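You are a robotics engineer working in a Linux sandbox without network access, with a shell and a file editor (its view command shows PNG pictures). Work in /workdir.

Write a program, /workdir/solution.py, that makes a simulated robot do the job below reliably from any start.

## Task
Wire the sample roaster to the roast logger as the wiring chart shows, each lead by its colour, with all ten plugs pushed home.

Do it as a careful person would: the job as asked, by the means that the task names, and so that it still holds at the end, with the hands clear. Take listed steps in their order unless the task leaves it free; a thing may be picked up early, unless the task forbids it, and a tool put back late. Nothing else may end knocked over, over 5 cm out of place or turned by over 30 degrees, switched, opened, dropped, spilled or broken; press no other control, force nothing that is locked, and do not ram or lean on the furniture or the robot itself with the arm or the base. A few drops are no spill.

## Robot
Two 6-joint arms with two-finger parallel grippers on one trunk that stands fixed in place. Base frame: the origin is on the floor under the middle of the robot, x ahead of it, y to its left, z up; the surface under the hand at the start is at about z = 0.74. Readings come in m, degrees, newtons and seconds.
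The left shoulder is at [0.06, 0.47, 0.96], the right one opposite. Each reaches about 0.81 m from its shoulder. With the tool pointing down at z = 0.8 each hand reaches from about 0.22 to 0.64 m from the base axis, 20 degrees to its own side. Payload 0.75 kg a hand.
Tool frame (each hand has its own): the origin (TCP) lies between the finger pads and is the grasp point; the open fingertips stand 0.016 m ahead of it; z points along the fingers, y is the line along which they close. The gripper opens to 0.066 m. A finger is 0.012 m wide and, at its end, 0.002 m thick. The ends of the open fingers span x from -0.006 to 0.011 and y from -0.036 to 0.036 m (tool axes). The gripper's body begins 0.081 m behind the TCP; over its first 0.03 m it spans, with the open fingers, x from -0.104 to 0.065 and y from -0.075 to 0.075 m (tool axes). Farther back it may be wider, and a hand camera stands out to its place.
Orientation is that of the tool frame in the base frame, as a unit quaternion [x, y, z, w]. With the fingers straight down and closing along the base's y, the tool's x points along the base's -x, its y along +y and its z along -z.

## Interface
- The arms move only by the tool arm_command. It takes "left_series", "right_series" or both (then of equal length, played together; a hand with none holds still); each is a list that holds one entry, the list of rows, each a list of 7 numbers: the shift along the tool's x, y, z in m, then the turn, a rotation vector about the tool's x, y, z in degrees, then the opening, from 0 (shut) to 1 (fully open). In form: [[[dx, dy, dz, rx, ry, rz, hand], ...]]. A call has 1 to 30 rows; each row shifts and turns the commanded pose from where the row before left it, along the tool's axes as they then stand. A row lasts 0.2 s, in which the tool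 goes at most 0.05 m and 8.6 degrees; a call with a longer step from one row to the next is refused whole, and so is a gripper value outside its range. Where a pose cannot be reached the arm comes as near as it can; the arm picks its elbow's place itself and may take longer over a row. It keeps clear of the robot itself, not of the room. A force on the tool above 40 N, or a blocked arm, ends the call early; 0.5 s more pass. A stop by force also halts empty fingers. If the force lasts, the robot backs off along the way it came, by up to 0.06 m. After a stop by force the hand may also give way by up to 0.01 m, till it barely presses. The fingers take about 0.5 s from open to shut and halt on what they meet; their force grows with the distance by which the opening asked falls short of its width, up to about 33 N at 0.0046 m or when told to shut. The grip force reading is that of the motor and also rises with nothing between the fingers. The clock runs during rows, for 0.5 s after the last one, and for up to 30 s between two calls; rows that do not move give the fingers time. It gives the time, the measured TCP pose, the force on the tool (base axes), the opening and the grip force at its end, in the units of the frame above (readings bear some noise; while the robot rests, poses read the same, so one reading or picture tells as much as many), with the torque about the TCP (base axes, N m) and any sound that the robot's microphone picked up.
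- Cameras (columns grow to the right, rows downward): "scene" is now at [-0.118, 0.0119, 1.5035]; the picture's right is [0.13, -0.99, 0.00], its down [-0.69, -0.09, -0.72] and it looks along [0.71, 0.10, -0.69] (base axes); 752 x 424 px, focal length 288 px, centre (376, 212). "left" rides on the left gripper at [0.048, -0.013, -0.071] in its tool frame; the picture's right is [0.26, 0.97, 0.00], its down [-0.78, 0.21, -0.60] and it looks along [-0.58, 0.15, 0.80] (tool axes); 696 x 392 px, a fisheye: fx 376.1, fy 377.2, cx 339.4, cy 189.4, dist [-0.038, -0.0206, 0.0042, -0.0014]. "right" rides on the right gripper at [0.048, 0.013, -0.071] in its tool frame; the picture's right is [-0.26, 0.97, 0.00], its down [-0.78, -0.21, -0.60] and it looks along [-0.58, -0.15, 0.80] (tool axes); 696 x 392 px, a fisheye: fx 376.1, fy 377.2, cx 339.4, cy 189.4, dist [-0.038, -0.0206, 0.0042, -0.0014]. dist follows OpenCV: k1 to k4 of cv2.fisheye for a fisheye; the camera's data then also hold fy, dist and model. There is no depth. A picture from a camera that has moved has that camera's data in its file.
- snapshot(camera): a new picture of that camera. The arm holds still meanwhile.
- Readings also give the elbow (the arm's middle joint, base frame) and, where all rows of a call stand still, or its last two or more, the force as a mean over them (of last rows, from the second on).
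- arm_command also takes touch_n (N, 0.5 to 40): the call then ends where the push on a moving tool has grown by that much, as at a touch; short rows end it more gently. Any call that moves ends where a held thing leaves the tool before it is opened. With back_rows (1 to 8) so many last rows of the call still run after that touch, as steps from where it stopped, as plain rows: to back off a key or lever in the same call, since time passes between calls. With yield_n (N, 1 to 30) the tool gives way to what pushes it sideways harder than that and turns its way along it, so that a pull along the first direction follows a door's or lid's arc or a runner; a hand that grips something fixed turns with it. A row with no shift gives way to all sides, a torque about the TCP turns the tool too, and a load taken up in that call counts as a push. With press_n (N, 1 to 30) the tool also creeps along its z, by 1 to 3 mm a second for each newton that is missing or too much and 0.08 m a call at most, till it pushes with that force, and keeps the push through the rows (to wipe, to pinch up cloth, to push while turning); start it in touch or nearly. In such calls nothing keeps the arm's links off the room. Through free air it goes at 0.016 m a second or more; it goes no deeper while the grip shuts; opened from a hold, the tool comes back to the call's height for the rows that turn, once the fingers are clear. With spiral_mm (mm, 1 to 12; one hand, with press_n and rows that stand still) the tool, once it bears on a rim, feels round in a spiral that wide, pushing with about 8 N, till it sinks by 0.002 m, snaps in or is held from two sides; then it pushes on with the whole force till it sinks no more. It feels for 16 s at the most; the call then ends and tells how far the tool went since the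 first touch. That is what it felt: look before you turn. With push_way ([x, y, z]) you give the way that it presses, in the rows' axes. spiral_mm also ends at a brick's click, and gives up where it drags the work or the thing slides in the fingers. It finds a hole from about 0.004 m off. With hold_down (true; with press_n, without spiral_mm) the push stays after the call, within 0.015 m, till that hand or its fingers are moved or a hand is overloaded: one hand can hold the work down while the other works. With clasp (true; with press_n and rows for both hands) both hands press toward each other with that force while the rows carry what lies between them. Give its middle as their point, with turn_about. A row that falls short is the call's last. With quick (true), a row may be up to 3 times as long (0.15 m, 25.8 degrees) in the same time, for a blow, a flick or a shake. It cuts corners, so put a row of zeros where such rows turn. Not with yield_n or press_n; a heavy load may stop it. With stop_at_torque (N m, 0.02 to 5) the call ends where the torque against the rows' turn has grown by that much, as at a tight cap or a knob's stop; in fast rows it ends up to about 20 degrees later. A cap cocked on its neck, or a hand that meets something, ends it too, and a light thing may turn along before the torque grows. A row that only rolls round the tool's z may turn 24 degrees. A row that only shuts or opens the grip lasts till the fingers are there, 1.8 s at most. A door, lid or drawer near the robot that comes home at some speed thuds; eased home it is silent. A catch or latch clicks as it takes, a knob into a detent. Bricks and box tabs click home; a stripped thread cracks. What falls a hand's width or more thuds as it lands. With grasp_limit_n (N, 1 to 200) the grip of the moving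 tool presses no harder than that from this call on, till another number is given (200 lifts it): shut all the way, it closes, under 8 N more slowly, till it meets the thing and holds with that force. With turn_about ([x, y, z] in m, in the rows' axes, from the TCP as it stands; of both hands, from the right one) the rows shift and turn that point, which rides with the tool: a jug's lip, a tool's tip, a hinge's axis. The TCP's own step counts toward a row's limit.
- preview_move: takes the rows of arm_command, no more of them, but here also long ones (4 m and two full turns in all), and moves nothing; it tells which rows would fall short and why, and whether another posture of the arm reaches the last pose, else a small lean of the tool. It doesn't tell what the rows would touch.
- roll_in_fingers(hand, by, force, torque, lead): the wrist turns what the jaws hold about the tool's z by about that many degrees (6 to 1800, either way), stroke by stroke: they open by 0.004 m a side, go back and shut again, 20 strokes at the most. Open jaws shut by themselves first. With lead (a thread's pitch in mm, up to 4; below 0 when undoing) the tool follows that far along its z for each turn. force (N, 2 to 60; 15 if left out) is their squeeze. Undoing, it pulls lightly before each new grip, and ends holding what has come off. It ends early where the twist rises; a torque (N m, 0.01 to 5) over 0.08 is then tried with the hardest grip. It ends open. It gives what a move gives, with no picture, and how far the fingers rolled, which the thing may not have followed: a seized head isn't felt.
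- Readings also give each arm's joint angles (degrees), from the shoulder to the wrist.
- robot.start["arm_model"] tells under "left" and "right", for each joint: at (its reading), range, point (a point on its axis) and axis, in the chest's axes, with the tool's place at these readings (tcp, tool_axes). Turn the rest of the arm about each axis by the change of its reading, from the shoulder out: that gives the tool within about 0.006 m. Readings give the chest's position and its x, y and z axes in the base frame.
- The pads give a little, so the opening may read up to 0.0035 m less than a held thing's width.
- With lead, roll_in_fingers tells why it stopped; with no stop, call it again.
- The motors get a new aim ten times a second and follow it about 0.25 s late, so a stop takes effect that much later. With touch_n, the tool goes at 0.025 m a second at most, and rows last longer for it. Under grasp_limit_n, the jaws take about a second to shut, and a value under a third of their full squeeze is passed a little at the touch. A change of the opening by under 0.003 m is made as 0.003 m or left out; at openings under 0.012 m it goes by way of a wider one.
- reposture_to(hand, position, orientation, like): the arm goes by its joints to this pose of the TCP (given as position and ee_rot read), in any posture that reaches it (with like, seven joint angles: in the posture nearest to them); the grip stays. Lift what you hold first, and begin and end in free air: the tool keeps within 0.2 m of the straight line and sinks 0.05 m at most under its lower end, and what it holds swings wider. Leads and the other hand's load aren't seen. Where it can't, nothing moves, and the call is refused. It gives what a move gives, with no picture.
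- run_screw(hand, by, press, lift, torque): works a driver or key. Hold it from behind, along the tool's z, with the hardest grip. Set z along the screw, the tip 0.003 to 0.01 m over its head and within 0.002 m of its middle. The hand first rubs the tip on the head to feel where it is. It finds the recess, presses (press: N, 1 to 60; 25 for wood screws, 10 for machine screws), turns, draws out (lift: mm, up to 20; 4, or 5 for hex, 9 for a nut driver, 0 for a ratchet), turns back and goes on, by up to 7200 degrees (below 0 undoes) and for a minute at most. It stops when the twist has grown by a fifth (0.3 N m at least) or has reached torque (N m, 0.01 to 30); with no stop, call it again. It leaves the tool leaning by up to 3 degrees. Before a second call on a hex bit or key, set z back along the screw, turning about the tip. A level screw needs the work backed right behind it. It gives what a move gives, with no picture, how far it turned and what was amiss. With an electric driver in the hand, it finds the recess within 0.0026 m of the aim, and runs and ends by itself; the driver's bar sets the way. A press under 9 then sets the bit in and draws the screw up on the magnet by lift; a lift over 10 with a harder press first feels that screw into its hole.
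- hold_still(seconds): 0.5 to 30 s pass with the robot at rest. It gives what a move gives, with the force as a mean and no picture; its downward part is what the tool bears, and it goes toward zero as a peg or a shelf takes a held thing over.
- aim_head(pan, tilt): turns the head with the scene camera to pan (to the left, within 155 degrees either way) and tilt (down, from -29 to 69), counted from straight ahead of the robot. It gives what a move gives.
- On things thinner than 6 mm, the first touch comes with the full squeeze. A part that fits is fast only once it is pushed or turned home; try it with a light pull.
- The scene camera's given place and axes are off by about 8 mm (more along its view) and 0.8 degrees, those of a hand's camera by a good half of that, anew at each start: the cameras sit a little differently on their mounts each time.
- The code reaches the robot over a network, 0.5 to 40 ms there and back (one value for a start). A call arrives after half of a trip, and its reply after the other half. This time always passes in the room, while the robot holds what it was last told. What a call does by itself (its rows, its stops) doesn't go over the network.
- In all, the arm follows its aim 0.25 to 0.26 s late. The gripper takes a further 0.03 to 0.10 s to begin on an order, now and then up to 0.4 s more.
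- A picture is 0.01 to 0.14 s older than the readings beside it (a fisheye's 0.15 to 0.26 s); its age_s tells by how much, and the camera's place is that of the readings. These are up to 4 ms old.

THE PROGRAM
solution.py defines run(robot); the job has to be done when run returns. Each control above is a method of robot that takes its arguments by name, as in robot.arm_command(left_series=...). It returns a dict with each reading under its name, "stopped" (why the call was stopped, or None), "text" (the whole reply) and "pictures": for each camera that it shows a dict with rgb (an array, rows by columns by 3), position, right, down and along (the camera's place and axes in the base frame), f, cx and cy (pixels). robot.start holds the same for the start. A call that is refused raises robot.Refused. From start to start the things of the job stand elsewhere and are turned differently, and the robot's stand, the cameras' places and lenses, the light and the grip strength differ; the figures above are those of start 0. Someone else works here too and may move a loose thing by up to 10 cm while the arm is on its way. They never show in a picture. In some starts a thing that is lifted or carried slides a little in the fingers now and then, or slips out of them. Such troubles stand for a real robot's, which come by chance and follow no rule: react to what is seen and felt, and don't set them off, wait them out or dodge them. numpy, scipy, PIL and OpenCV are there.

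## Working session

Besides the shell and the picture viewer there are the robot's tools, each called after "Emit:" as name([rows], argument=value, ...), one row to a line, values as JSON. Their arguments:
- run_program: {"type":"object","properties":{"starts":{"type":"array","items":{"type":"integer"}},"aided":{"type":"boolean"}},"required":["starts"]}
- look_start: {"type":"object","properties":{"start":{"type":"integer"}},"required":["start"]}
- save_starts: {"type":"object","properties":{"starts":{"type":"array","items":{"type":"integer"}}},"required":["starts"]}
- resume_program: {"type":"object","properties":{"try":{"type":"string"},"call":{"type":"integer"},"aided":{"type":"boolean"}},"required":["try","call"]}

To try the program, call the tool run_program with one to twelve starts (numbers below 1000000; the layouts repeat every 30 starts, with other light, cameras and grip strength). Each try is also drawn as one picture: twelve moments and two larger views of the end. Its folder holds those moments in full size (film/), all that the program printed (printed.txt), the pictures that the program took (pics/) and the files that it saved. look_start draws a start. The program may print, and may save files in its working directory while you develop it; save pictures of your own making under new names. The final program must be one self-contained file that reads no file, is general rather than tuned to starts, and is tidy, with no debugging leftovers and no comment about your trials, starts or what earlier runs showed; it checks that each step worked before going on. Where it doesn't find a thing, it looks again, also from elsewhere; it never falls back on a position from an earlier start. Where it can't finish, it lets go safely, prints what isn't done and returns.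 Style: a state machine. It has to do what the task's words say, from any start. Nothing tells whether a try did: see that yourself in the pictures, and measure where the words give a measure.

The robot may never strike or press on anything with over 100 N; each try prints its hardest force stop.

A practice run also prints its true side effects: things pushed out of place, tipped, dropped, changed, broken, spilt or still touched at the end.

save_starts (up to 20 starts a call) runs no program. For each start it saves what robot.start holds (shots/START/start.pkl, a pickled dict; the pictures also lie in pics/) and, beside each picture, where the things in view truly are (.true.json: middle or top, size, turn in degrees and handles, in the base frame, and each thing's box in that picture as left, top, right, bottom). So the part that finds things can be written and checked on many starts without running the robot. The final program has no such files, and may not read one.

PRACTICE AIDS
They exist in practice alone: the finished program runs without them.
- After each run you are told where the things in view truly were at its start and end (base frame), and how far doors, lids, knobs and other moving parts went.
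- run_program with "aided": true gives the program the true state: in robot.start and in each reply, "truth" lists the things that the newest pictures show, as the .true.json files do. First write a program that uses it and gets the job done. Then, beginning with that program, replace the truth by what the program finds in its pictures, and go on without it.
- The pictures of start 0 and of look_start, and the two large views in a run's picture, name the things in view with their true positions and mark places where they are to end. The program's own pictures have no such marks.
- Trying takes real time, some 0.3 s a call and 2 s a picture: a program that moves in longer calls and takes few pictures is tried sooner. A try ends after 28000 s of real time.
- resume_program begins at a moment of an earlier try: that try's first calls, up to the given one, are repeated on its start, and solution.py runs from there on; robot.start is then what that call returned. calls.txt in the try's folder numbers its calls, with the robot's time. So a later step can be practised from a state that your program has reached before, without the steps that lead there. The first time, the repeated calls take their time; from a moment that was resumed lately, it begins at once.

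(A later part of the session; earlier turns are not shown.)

View /workdir/runs/056_start1038/film.png

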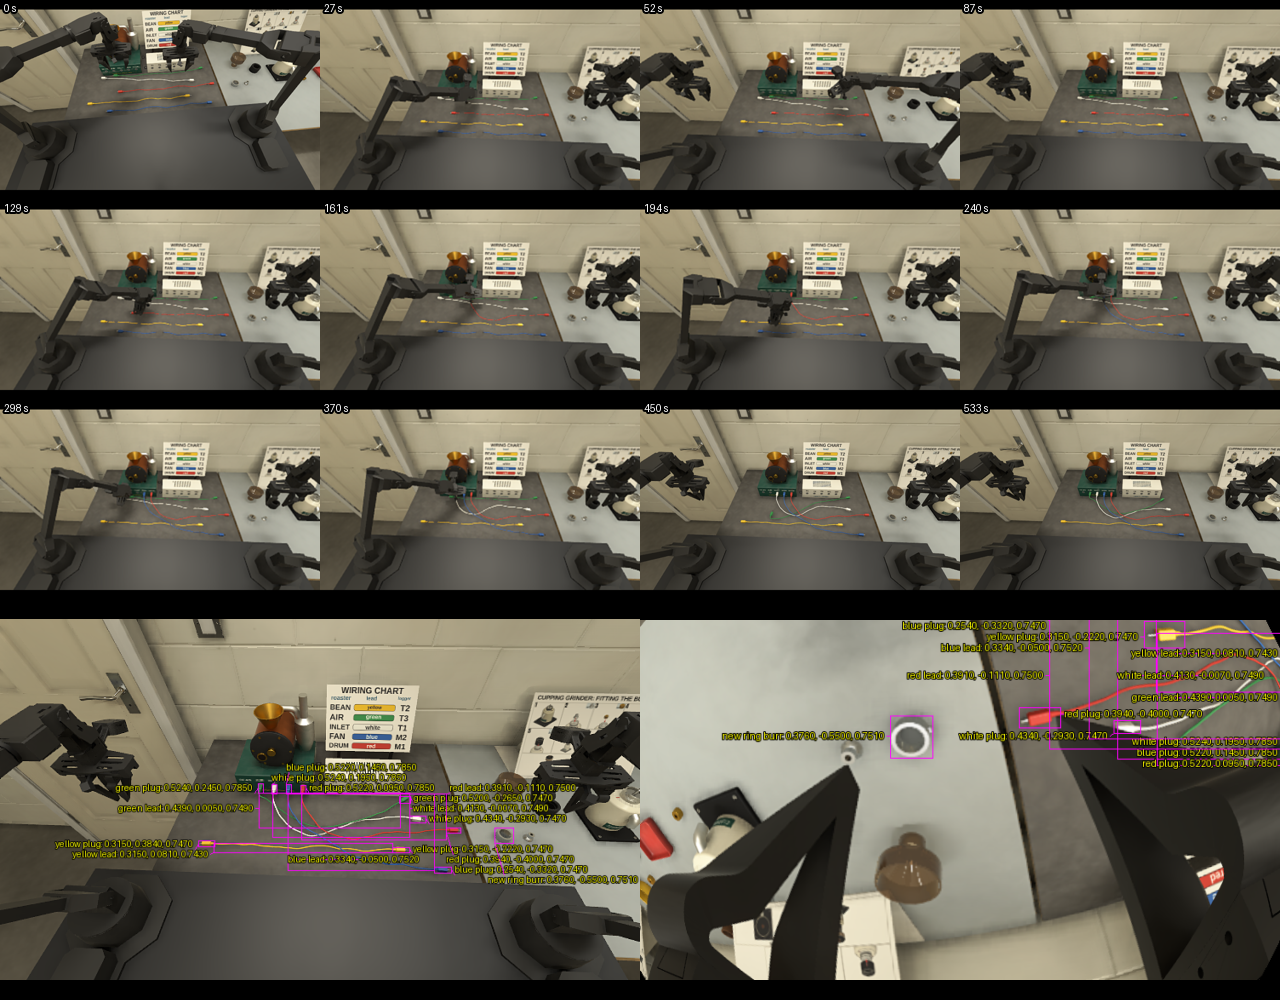

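Emit:
run_program(starts=[1068,2001,2002,2003,2004,2005,2008,2011,2014,2017,2020,2025])

```text
start 1068: the program ran to its end; ended at 1092 s after 806 calls; force stops 0; side effects: none; picture: runs/057_start1068/film.png
truly, at the start (base frame, m): yellow lead middle [0.315, 0.081, 0.743]; yellow plug middle [0.314, 0.384, 0.747], turned 0.0 degrees; yellow plug middle [0.315, -0.222, 0.747], turned 0.0 degrees; green lead middle [0.521, -0.058, 0.743]; green plug middle [0.527, 0.245, 0.747], turned -3.0 degrees; green plug middle [0.539, -0.36, 0.747], turned 12.0 degrees; white lead middle [0.473, 0.026, 0.743]; white plug middle [0.513, 0.326, 0.747], turned -8.0 degrees; white plug middle [0.435, -0.275, 0.747], turned -7.0 degrees; blue lead middle [0.254, -0.042, 0.743]; blue plug middle [0.253, 0.259, 0.747], turned 0.0 degrees; blue plug middle [0.254, -0.343, 0.747], turned 0.0 degrees; red lead middle [0.391, -0.098, 0.743]; red plug middle [0.387, 0.203, 0.747], turned 1.0 degrees; red plug middle [0.394, -0.399, 0.747], turned 1.0 degrees
truly, at the end (base frame, m): yellow lead middle [0.392, 0.112, 0.761]; yellow plug middle [0.524, 0.295, 0.785], turned -90.0 degrees; yellow plug middle [0.524, -0.065, 0.785], turned 90.0 degrees; green lead middle [0.41, 0.052, 0.755]; green plug middle [0.524, 0.245, 0.785], turned -90.0 degrees; green plug middle [0.524, -0.115, 0.785], turned 90.0 degrees; white lead middle [0.376, 0.095, 0.755]; white plug middle [0.524, 0.195, 0.785], turned -90.0 degrees; white plug middle [0.524, -0.015, 0.785], turned 90.0 degrees; blue lead middle [0.391, -0.031, 0.76]; blue plug middle [0.522, 0.145, 0.785], turned -89.0 degrees; blue plug middle [0.522, -0.215, 0.785], turned 90.0 degrees; red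 lead middle [0.383, -0.065, 0.757]; red plug middle [0.522, 0.095, 0.785], turned -89.0 degrees; red plug middle [0.522, -0.165, 0.785], turned 90.0 degrees; new ring burr middle [0.376, -0.55, 0.751], turned -90.0 degrees
grasp: the fingers shut on nothing
All ten plugs are home.

start 2001: the program ran to its end; ended at 892 s after 648 calls; force stops 0; side effects: none; picture: runs/057_start2001/film.png
truly, at the start (base frame, m): yellow lead middle [0.327, -0.077, 0.743]; yellow plug middle [0.288, 0.223, 0.747], turned 7.0 degrees; yellow plug middle [0.365, -0.378, 0.747], turned 7.0 degrees; green lead middle [0.517, -0.031, 0.743]; green plug middle [0.5, 0.272, 0.747], turned 3.0 degrees; green plug middle [0.535, -0.334, 0.747], turned 5.0 degrees; white lead middle [0.418, 0.106, 0.744]; white plug middle [0.476, 0.399, 0.747], turned -3.0 degrees; white plug middle [0.366, -0.191, 0.747], turned -11.0 degrees; blue lead middle [0.252, -0.023, 0.743]; blue plug middle [0.249, 0.277, 0.747], turned 1.0 degrees; blue plug middle [0.255, -0.324, 0.747], turned 1.0 degrees; red lead middle [0.473, 0.132, 0.743]; red plug middle [0.425, 0.424, 0.747], turned -3.0 degrees; red plug middle [0.497, -0.163, 0.747], turned 7.0 degrees
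truly, at the end (base frame, m): yellow lead middle [0.393, 0.114, 0.757]; yellow plug middle [0.524, 0.295, 0.785], turned -90.0 degrees; yellow plug middle [0.524, -0.065, 0.785], turned 90.0 degrees; green lead middle [0.463, 0.055, 0.756]; green plug middle [0.524, 0.245, 0.785], turned -90.0 degrees; green plug middle [0.524, -0.115, 0.785], turned -87.0 degrees; white lead middle [0.462, 0.022, 0.755]; white plug middle [0.524, 0.195, 0.785], turned -90.0 degrees; white plug middle [0.524, -0.015, 0.785], turned 90.0 degrees; blue lead middle [0.393, -0.027, 0.76]; blue plug middle [0.522, 0.145, 0.785], turned -90.0 degrees; blue plug middle [0.522, -0.215, 0.785], turned 90.0 degrees; red lead middle [0.452, 0.028, 0.762]; red plug middle [0.522, 0.095, 0.785], turned -90.0 degrees; red plug middle [0.522, -0.165, 0.785], turned -91.0 degrees; new ring burr middle [0.376, -0.55, 0.751], turned -90.0 degrees
All ten plugs are home.

start 2002: the program ran to its end; ended at 972 s after 706 calls; force stops 1, the hardest at 40 N; side effects: none; picture: runs/057_start2002/film.png
truly, at the start (base frame, m): yellow lead middle [0.406, 0.22, 0.743]; yellow plug middle [0.395, 0.522, 0.747], turned 3.0 degrees; yellow plug middle [0.418, -0.082, 0.747], turned 1.0 degrees; green lead middle [0.516, 0.172, 0.743]; green plug middle [0.531, 0.475, 0.747], turned -3.0 degrees; green plug middle [0.502, -0.131, 0.747], turned -3.0 degrees; white lead middle [0.359, 0.049, 0.743]; white plug middle [0.367, 0.352, 0.747], turned -2.0 degrees; white plug middle [0.351, -0.254, 0.747], turned -2.0 degrees; blue lead middle [0.262, 0.118, 0.743]; blue plug middle [0.234, 0.418, 0.747], turned 5.0 degrees; blue plug middle [0.29, -0.181, 0.747], turned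 5.0 degrees; red lead middle [0.399, 0.133, 0.744]; red plug middle [0.43, 0.416, 0.747], turned 18.0 degrees; red plug middle [0.386, -0.16, 0.747], turned 3.0 degrees
truly, at the end (base frame, m): yellow lead middle [0.393, 0.167, 0.758]; yellow plug middle [0.524, 0.345, 0.785], turned -90.0 degrees; yellow plug middle [0.524, -0.015, 0.785], turned 90.0 degrees; green lead middle [0.396, 0.132, 0.758]; green plug middle [0.524, 0.295, 0.785], turned -90.0 degrees; green plug middle [0.524, -0.065, 0.785], turned 90.0 degrees; white lead middle [0.376, 0.121, 0.759]; white plug middle [0.524, 0.245, 0.785], turned -90.0 degrees; white plug middle [0.524, 0.035, 0.785], turned 90.0 degrees; blue lead middle [0.391, 0.019, 0.761]; blue plug middle [0.522, 0.195, 0.785], turned -90.0 degrees; blue plug middle [0.522, -0.165, 0.785], turned 90.0 degrees; red lead middle [0.382, 0.04, 0.758]; red plug middle [0.522, 0.145, 0.785], turned -90.0 degrees; red plug middle [0.522, -0.115, 0.785], turned 90.0 degrees; new ring burr middle [0.376, -0.5, 0.751], turned -90.0 degrees
All ten plugs are home.

start 2003: the program ran to its end; ended at 962 s after 693 calls; force stops 0; side effects: none; picture: runs/057_start2003/film.png
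truly, at the start (base frame, m): yellow lead middle [0.387, 0.263, 0.743]; yellow plug middle [0.405, 0.557, 0.747], turned -19.0 degrees; yellow plug middle [0.375, -0.034, 0.747], turned -10.0 degrees; green lead middle [0.444, 0.026, 0.743]; green plug middle [0.494, 0.324, 0.747], turned -9.0 degrees; green plug middle [0.394, -0.273, 0.747], turned -9.0 degrees; white lead middle [0.392, 0.233, 0.743]; white plug middle [0.354, 0.532, 0.747], turned 3.0 degrees; white plug middle [0.445, -0.064, 0.747], turned 9.0 degrees; blue lead middle [0.284, 0.213, 0.743]; blue plug middle [0.299, 0.513, 0.747], turned -3.0 degrees; blue plug middle [0.269, -0.087, 0.747], turned -3.0 degrees; red lead middle [0.359, 0.088, 0.744]; red plug middle [0.438, 0.374, 0.747], turned -11.0 degrees; red plug middle [0.303, -0.205, 0.747], turned -12.0 degrees
truly, at the end (base frame, m): yellow lead middle [0.393, 0.219, 0.759]; yellow plug middle [0.524, 0.395, 0.785], turned -90.0 degrees; yellow plug middle [0.524, 0.035, 0.785], turned 90.0 degrees; green lead middle [0.401, 0.148, 0.756]; green plug middle [0.524, 0.345, 0.785], turned -90.0 degrees; green plug middle [0.524, -0.015, 0.785], turned 91.0 degrees; white lead middle [0.379, 0.218, 0.757]; white plug middle [0.524, 0.295, 0.785], turned -90.0 degrees; white plug middle [0.524, 0.085, 0.785], turned 90.0 degrees; blue lead middle [0.392, 0.07, 0.761]; blue plug middle [0.522, 0.245, 0.785], turned -90.0 degrees; blue plug middle [0.522, -0.115, 0.785], turned 89.0 degrees; red lead middle [0.379, 0.056, 0.757]; red plug middle [0.522, 0.195, 0.785], turned -90.0 degrees; red plug middle [0.522, -0.065, 0.785], turned 90.0 degrees; new ring burr middle [0.376, -0.45, 0.751], turned -90.0 degrees
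All ten plugs are home.

start 2004: the program ran to its end; ended at 948 s after 682 calls; force stops 0; side effects: none; picture: runs/057_start2004/film.png
truly, at the start (base frame, m): yellow lead middle [0.445, -0.131, 0.743]; yellow plug middle [0.422, 0.161, 0.747], turned 24.0 degrees; yellow plug middle [0.416, -0.431, 0.747], turned -7.0 degrees; green lead middle [0.485, 0.049, 0.743]; green plug middle [0.463, 0.35, 0.747], turned 4.0 degrees; green plug middle [0.505, -0.254, 0.747], turned 4.0 degrees; white lead middle [0.415, -0.026, 0.744]; white plug middle [0.361, 0.265, 0.747], turned -3.0 degrees; white plug middle [0.481, -0.315, 0.747], turned -2.0 degrees; blue lead middle [0.287, -0.042, 0.743]; blue plug middle [0.28, 0.259, 0.747], turned 1.0 degrees; blue plug middle [0.293, -0.343, 0.747], turned 1.0 degrees; red lead middle [0.399, -0.039, 0.743]; red plug middle [0.419, 0.252, 0.747], turned 12.0 degrees; red plug middle [0.39, -0.336, 0.747], turned -2.0 degrees
truly, at the end (base frame, m): yellow lead middle [0.392, 0.063, 0.757]; yellow plug middle [0.524, 0.245, 0.785], turned -90.0 degrees; yellow plug middle [0.524, -0.115, 0.785], turned 90.0 degrees; green lead middle [0.418, 0.044, 0.756]; green plug middle [0.524, 0.195, 0.785], turned -90.0 degrees; green plug middle [0.524, -0.165, 0.785], turned 90.0 degrees; white lead middle [0.373, 0.03, 0.759]; white plug middle [0.524, 0.145, 0.785], turned -90.0 degrees; white plug middle [0.524, -0.065, 0.785], turned 90.0 degrees; blue lead middle [0.391, -0.08, 0.762]; blue plug middle [0.522, 0.095, 0.785], turned -90.0 degrees; blue plug middle [0.522, -0.265, 0.785], turned 90.0 degrees; red lead middle [0.386, -0.092, 0.755]; red plug middle [0.522, 0.045, 0.785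], turned -90.0 degrees; red plug middle [0.522, -0.215, 0.785], turned 90.0 degrees; new ring burr middle [0.376, -0.6, 0.751], turned -90.0 degrees
All ten plugs are home.

start 2005: the program ran to its end; ended at 1036 s after 780 calls; force stops 1, the hardest at 40 N; side effects: none; picture: runs/057_start2005/film.png
truly, at the start (base frame, m): yellow lead middle [0.289, -0.125, 0.744]; yellow plug middle [0.312, 0.167, 0.747], turned 15.0 degrees; yellow plug middle [0.265, -0.42, 0.747], turned 7.0 degrees; green lead middle [0.46, 0.006, 0.744]; green plug middle [0.445, 0.307, 0.747], turned 2.0 degrees; green plug middle [0.461, -0.296, 0.747], turned 2.0 degrees; white lead middle [0.488, -0.092, 0.743]; white plug middle [0.474, 0.21, 0.747], turned -1.0 degrees; white plug middle [0.502, -0.392, 0.747], turned 8.0 degrees; blue lead middle [0.288, -0.102, 0.743]; blue plug middle [0.267, 0.196, 0.747], turned 2.0 degrees; blue plug middle [0.315, -0.4, 0.747], turned 4.0 degrees; red lead middle [0.488, -0.124, 0.744]; red plug middle [0.413, 0.166, 0.747], turned 15.0 degrees; red plug middle [0.547, -0.418, 0.747], turned 16.0 degrees
truly, at the end (base frame, m): yellow lead middle [0.393, 0.012, 0.76]; yellow plug middle [0.524, 0.195, 0.785], turned -90.0 degrees; yellow plug middle [0.524, -0.165, 0.785], turned 90.0 degrees; green lead middle [0.398, -0.014, 0.757]; green plug middle [0.524, 0.145, 0.785], turned -90.0 degrees; green plug middle [0.524, -0.215, 0.785], turned 90.0 degrees; white lead middle [0.419, -0.033, 0.759]; white plug middle [0.524, 0.095, 0.785], turned -90.0 degrees; white plug middle [0.524, -0.115, 0.785], turned 90.0 degrees; blue lead middle [0.392, -0.131, 0.76]; blue plug middle [0.522, 0.046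, 0.785], turned -91.0 degrees; blue plug middle [0.522, -0.315, 0.785], turned 89.0 degrees; red lead middle [0.424, -0.134, 0.758]; red plug middle [0.522, -0.004, 0.785], turned -91.0 degrees; red plug middle [0.522, -0.265, 0.785], turned 90.0 degrees; new ring burr middle [0.376, -0.65, 0.751], turned -90.0 degrees
All ten plugs are home.

start 2008: the program ran to its end; ended at 953 s after 690 calls; force stops 0; side effects: none; picture: runs/057_start2008/film.png
truly, at the start (base frame, m): yellow lead middle [0.329, 0.048, 0.743]; yellow plug middle [0.338, 0.351, 0.747], turned -2.0 degrees; yellow plug middle [0.319, -0.255, 0.747], turned -2.0 degrees; green lead middle [0.504, 0.111, 0.743]; green plug middle [0.508, 0.413, 0.747], turned -1.0 degrees; green plug middle [0.501, -0.192, 0.747], turned -1.0 degrees; white lead middle [0.449, 0.073, 0.743]; white plug middle [0.469, 0.375, 0.747], turned -4.0 degrees; white plug middle [0.428, -0.23, 0.747], turned -4.0 degrees; blue lead middle [0.304, 0.153, 0.743]; blue plug middle [0.341, 0.451, 0.747], turned -7.0 degrees; blue plug middle [0.267, -0.146, 0.747], turned -7.0 degrees; red lead middle [0.439, 0.201, 0.743]; red plug middle [0.497, 0.496, 0.747], turned -10.0 degrees; red plug middle [0.38, -0.094, 0.747], turned -11.0 degrees
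truly, at the end (base frame, m): yellow lead middle [0.393, 0.21, 0.757]; yellow plug middle [0.524, 0.395, 0.785], turned -90.0 degrees; yellow plug middle [0.524, 0.035, 0.785], turned 90.0 degrees; green lead middle [0.464, 0.16, 0.755]; green plug middle [0.524, 0.345, 0.785], turned -90.0 degrees; green plug middle [0.524, -0.015, 0.785], turned 91.0 degrees; white lead middle [0.373, 0.197, 0.757]; white plug middle [0.524, 0.295, 0.785], turned -90.0 degrees; white plug middle [0.524, 0.085, 0.785], turned 90.0 degrees; blue lead middle [0.392, 0.071, 0.76]; blue plug middle [0.522, 0.245, 0.785], turned -90.0 degrees; blue plug middle [0.522, -0.115, 0.785], turned 90.0 degrees; red lead middle [0.42, 0.091, 0.757]; red plug middle [0.522, 0.195, 0.785], turned -90.0 degrees; red plug middle [0.522, -0.065, 0.785], turned -158.0 degrees; new ring burr middle [0.376, -0.45, 0.751], turned -90.0 degrees
All ten plugs are home.

start 2011: the program ran to its end; ended at 1068 s after 803 calls; force stops 0; side effects: none; picture: runs/057_start2011/film.png
truly, at the start (base frame, m): yellow lead middle [0.361, 0.034, 0.743]; yellow plug middle [0.356, 0.337, 0.747], turned 1.0 degrees; yellow plug middle [0.367, -0.269, 0.747], turned 1.0 degrees; green lead middle [0.408, -0.168, 0.743]; green plug middle [0.376, 0.133, 0.747], turned 6.0 degrees; green plug middle [0.44, -0.469, 0.747], turned 6.0 degrees; white lead middle [0.305, -0.062, 0.743]; white plug middle [0.32, 0.24, 0.747], turned -3.0 degrees; white plug middle [0.29, -0.365, 0.747], turned -3.0 degrees; blue lead middle [0.257, 0.01, 0.743]; blue plug middle [0.277, 0.31, 0.747], turned -4.0 degrees; blue plug middle [0.238, -0.29, 0.747], turned -4.0 degrees; red lead middle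 [0.45, -0.119, 0.743]; red plug middle [0.412, 0.179, 0.747], turned 7.0 degrees; red plug middle [0.487, -0.417, 0.747], turned 7.0 degrees
truly, at the end (base frame, m): yellow lead middle [0.343, 0.018, 0.758]; yellow plug middle [0.474, 0.195, 0.785], turned -90.0 degrees; yellow plug middle [0.474, -0.165, 0.785], turned 90.0 degrees; green lead middle [0.346, -0.04, 0.757]; green plug middle [0.474, 0.145, 0.785], turned -90.0 degrees; green plug middle [0.474, -0.215, 0.785], turned 90.0 degrees; white lead middle [0.325, -0.026, 0.759]; white plug middle [0.474, 0.095, 0.785], turned -90.0 degrees; white plug middle [0.474, -0.115, 0.785], turned 90.0 degrees; blue lead middle [0.341, -0.131, 0.761]; blue plug middle [0.472, 0.045, 0.785], turned -90.0 degrees; blue plug middle [0.472, -0.315, 0.785], turned 90.0 degrees; red lead middle [0.336, -0.165, 0.756]; red plug middle [0.472, -0.005, 0.785], turned -90.0 degrees; red plug middle [0.472, -0.265, 0.785], turned 90.0 degrees; new ring burr middle [0.326, -0.65, 0.751], turned -90.0 degrees
All ten plugs are home.

start 2014: the program ran to its end; ended at 973 s after 702 calls; force stops 1, the hardest at 40 N; side effects: none; picture: runs/057_start2014/film.png
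truly, at the start (base frame, m): yellow lead middle [0.356, 0.159, 0.743]; yellow plug middle [0.337, 0.461, 0.747], turned 3.0 degrees; yellow plug middle [0.374, -0.144, 0.747], turned 3.0 degrees; green lead middle [0.402, 0.004, 0.743]; green plug middle [0.44, 0.304, 0.747], turned -7.0 degrees; green plug middle [0.364, -0.297, 0.747], turned -7.0 degrees; white lead middle [0.315, -0.036, 0.743]; white plug middle [0.31, 0.265, 0.747], turned 9.0 degrees; white plug middle [0.295, -0.338, 0.747], turned -5.0 degrees; blue lead middle [0.25, 0.125, 0.743]; blue plug middle [0.239, 0.425, 0.747], turned 2.0 degrees; blue plug middle [0.262, -0.176, 0.747], turned 2.0 degrees; red lead middle [0.488, 0.038, 0.743]; red plug middle [0.499, 0.338, 0.747], turned -2.0 degrees; red plug middle [0.477, -0.263, 0.747], turned -2.0 degrees
truly, at the end (base frame, m): yellow lead middle [0.394, 0.165, 0.758]; yellow plug middle [0.524, 0.345, 0.785], turned -90.0 degrees; yellow plug middle [0.524, -0.015, 0.785], turned 91.0 degrees; green lead middle [0.393, 0.11, 0.757]; green plug middle [0.524, 0.295, 0.785], turned -90.0 degrees; green plug middle [0.524, -0.065, 0.785], turned 90.0 degrees; white lead middle [0.377, 0.114, 0.758]; white plug middle [0.524, 0.245, 0.785], turned -90.0 degrees; white plug middle [0.524, 0.035, 0.785], turned 90.0 degrees; blue lead middle [0.391, 0.019, 0.761]; blue plug middle [0.522, 0.195, 0.785], turned -90.0 degrees; blue plug middle [0.522, -0.165, 0.785], turned 90.0 degrees; red lead middle [0.396, 0.018, 0.756]; red plug middle [0.522, 0.145, 0.785], turned -90.0 degrees; red plug middle [0.522, -0.115, 0.785], turned 90.0 degrees; new ring burr middle [0.376, -0.5, 0.751], turned -90.0 degrees
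All ten plugs are home.

start 2017: the program ran to its end; ended at 905 s after 671 calls; force stops 0; side effects: none; picture: runs/057_start2017/film.png
truly, at the start (base frame, m): yellow lead middle [0.263, -0.084, 0.744]; yellow plug middle [0.294, 0.214, 0.747], turned -6.0 degrees; yellow plug middle [0.24, -0.374, 0.747], turned 17.0 degrees; green lead middle [0.491, 0.071, 0.743]; green plug middle [0.484, 0.373, 0.747], turned 3.0 degrees; green plug middle [0.508, -0.229, 0.747], turned 3.0 degrees; white lead middle [0.355, 0.079, 0.743]; white plug middle [0.356, 0.382, 0.747], turned 0.0 degrees; white plug middle [0.354, -0.224, 0.747], turned 0.0 degrees; blue lead middle [0.263, -0.035, 0.743]; blue plug middle [0.236, 0.264, 0.747], turned 6.0 degrees; blue plug middle [0.288, -0.331, 0.747], turned -4.0 degrees; red lead middle [0.497, 0.086, 0.743]; red plug middle [0.527, 0.385, 0.747], turned -7.0 degrees; red plug middle [0.468, -0.211, 0.747], turned -1.0 degrees
truly, at the end (base frame, m): yellow lead middle [0.392, 0.116, 0.759]; yellow plug middle [0.524, 0.295, 0.785], turned -90.0 degrees; yellow plug middle [0.524, -0.065, 0.785], turned 90.0 degrees; green lead middle [0.454, 0.072, 0.755]; green plug middle [0.524, 0.245, 0.785], turned -90.0 degrees; green plug middle [0.524, -0.115, 0.785], turned 90.0 degrees; white lead middle [0.378, 0.073, 0.755]; white plug middle [0.524, 0.195, 0.785], turned -90.0 degrees; white plug middle [0.524, -0.015, 0.785], turned 90.0 degrees; blue lead middle [0.392, -0.031, 0.758]; blue plug middle [0.522, 0.145, 0.785], turned -90.0 degrees; blue plug middle [0.522, -0.215, 0.785], turned 90.0 degrees; red lead middle [0.456, 0.005, 0.758]; red plug middle [0.522, 0.095, 0.785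], turned -90.0 degrees; red plug middle [0.522, -0.165, 0.785], turned -98.0 degrees; new ring burr middle [0.376, -0.55, 0.751], turned -90.0 degrees
All ten plugs are home.

start 2020: the program ran to its end; ended at 1085 s after 792 calls; force stops 1, the hardest at 40 N; side effects: none; picture: runs/057_start2020/film.png
truly, at the start (base frame, m): yellow lead middle [0.292, 0.069, 0.743]; yellow plug middle [0.319, 0.371, 0.747], turned -6.0 degrees; yellow plug middle [0.261, -0.232, 0.747], turned -14.0 degrees; green lead middle [0.395, 0.03, 0.744]; green plug middle [0.424, 0.315, 0.747], turned 23.0 degrees; green plug middle [0.338, -0.259, 0.747], turned -9.0 degrees; white lead middle [0.464, 0.006, 0.743]; white plug middle [0.503, 0.306, 0.747], turned -7.0 degrees; white plug middle [0.425, -0.295, 0.747], turned -7.0 degrees; blue lead middle [0.25, 0.136, 0.743]; blue plug middle [0.243, 0.437, 0.747], turned 2.0 degrees; blue plug middle [0.256, -0.165, 0.747], turned 0.0 degrees; red lead middle [0.394, 0.102, 0.743]; red plug middle [0.381, 0.399, 0.747], turned 3.0 degrees; red plug middle [0.406, -0.195, 0.747], turned -2.0 degrees
truly, at the end (base frame, m): yellow lead middle [0.392, 0.214, 0.76]; yellow plug middle [0.524, 0.395, 0.785], turned -90.0 degrees; yellow plug middle [0.524, 0.035, 0.785], turned 90.0 degrees; green lead middle [0.397, 0.173, 0.757]; green plug middle [0.524, 0.345, 0.785], turned -90.0 degrees; green plug middle [0.524, -0.015, 0.785], turned 89.0 degrees; white lead middle [0.39, 0.141, 0.758]; white plug middle [0.524, 0.295, 0.785], turned -90.0 degrees; white plug middle [0.524, 0.085, 0.785], turned 90.0 degrees; blue lead middle [0.391, 0.07, 0.762]; blue plug middle [0.522, 0.245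, 0.785], turned -90.0 degrees; blue plug middle [0.522, -0.115, 0.785], turned 90.0 degrees; red lead middle [0.381, 0.08, 0.757]; red plug middle [0.522, 0.195, 0.785], turned -90.0 degrees; red plug middle [0.522, -0.065, 0.785], turned 90.0 degrees; new ring burr middle [0.376, -0.45, 0.751], turned -90.0 degrees
All ten plugs are home.

start 2025: the program ran to its end; ended at 982 s after 755 calls; force stops 1, the hardest at 40 N; side effects: none; picture: runs/057_start2025/film.png
truly, at the start (base frame, m): yellow lead middle [0.383, 0.107, 0.743]; yellow plug middle [0.436, 0.404, 0.747], turned -6.0 degrees; yellow plug middle [0.327, -0.19, 0.747], turned -11.0 degrees; green lead middle [0.512, 0.047, 0.743]; green plug middle [0.543, 0.348, 0.747], turned -11.0 degrees; green plug middle [0.486, -0.255, 0.747], turned -4.0 degrees; white lead middle [0.477, -0.042, 0.743]; white plug middle [0.477, 0.261, 0.747], turned 0.0 degrees; white plug middle [0.479, -0.344, 0.747], turned 7.0 degrees; blue lead middle [0.272, 0.099, 0.743]; blue plug middle [0.304, 0.398, 0.747], turned -6.0 degrees; blue plug middle [0.239, -0.2, 0.747], turned -6.0 degrees; red lead middle [0.384, -0.044, 0.743]; red plug middle [0.402, 0.257, 0.747], turned -1.0 degrees; red plug middle [0.363, -0.344, 0.747], turned -4.0 degrees
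truly, at the end (base frame, m): yellow lead middle [0.392, 0.066, 0.76]; yellow plug middle [0.524, 0.245, 0.785], turned -90.0 degrees; yellow plug middle [0.524, -0.115, 0.785], turned 90.0 degrees; green lead middle [0.398, 0.035, 0.757]; green plug middle [0.524, 0.195, 0.785], turned -90.0 degrees; green plug middle [0.524, -0.165, 0.785], turned 90.0 degrees; white lead middle [0.381, 0.01, 0.758]; white plug middle [0.524, 0.145, 0.785], turned -90.0 degrees; white plug middle [0.524, -0.065, 0.785], turned 90.0 degrees; blue lead middle [0.391, -0.081, 0.761]; blue plug middle [0.522, 0.095, 0.785], turned -90.0 degrees; blue plug middle [0.522, -0.265, 0.785], turned 90.0 degrees; red lead middle [0.381, -0.097, 0.757]; red plug middle [0.522, 0.045, 0.785], turned -90.0 degrees; red plug middle [0.522, -0.215, 0.785], turned 90.0 degrees; new ring burr middle [0.376, -0.6, 0.751], turned -90.0 degrees
All ten plugs are home.
```

```bash
cd /workdir && cmp solution.py tmp/solution_v11.py && echo same && python -m py_compile solution.py && wc -l solution.py && grep -nE "open\(|pickle|imwrite|\.save\(|truth|np\.load" solution.py; ls runs | tail -14; ls runs/057_start2005
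```

```text
same
1698 solution.py
055_start1038
056_start1038
057_start1068
057_start2001
057_start2002
057_start2003
057_start2004
057_start2005
057_start2008
057_start2011
057_start2014
057_start2017
057_start2020
057_start2025
calls.txt
film
film.png
pics
printed.txt
solution.py
```

View /workdir/runs/057_start1068/film.png

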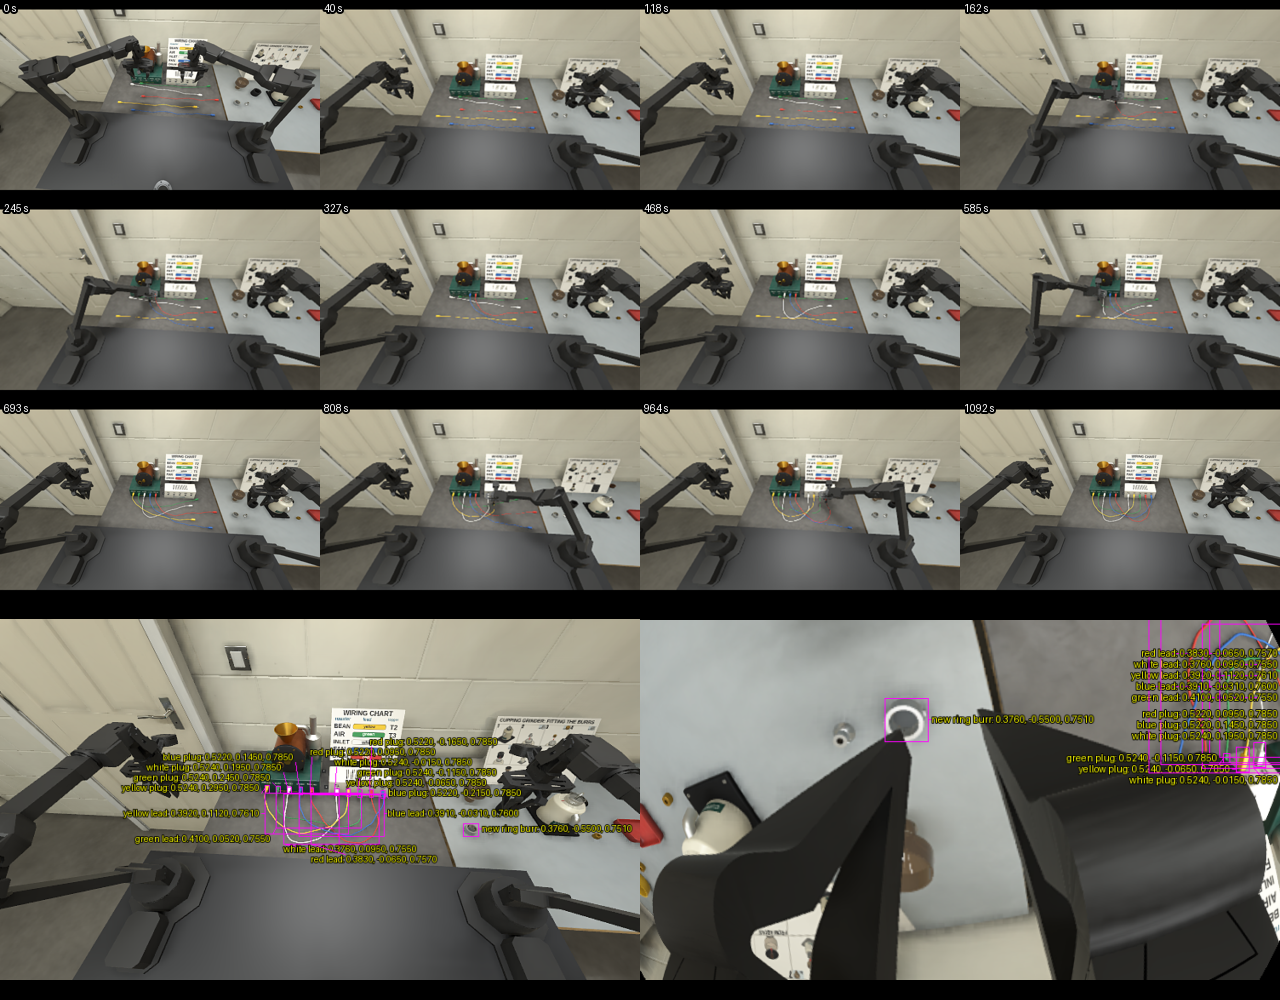

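View /workdir/runs/057_start2005/film.png

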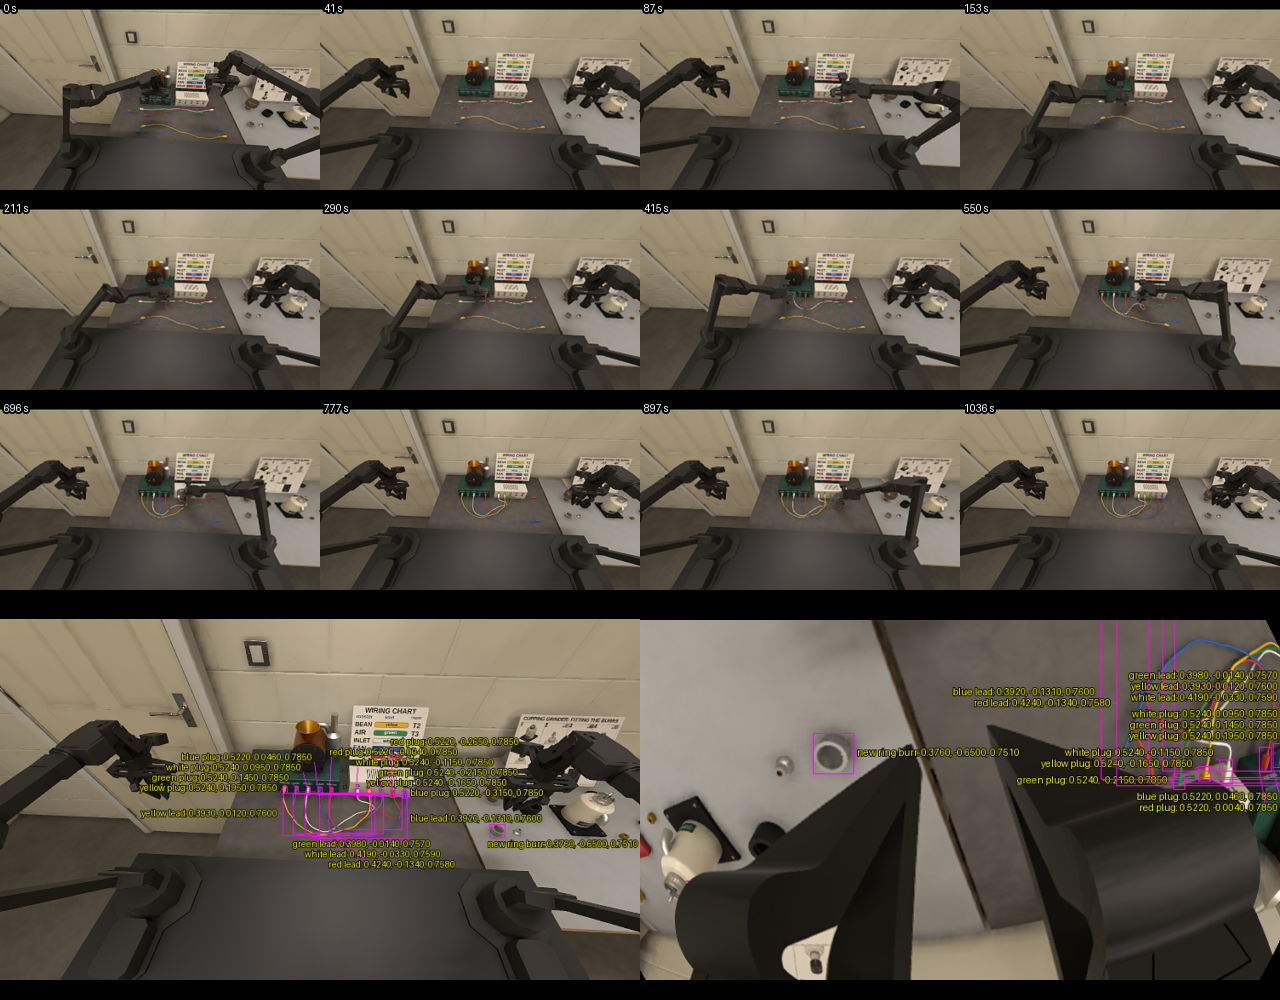

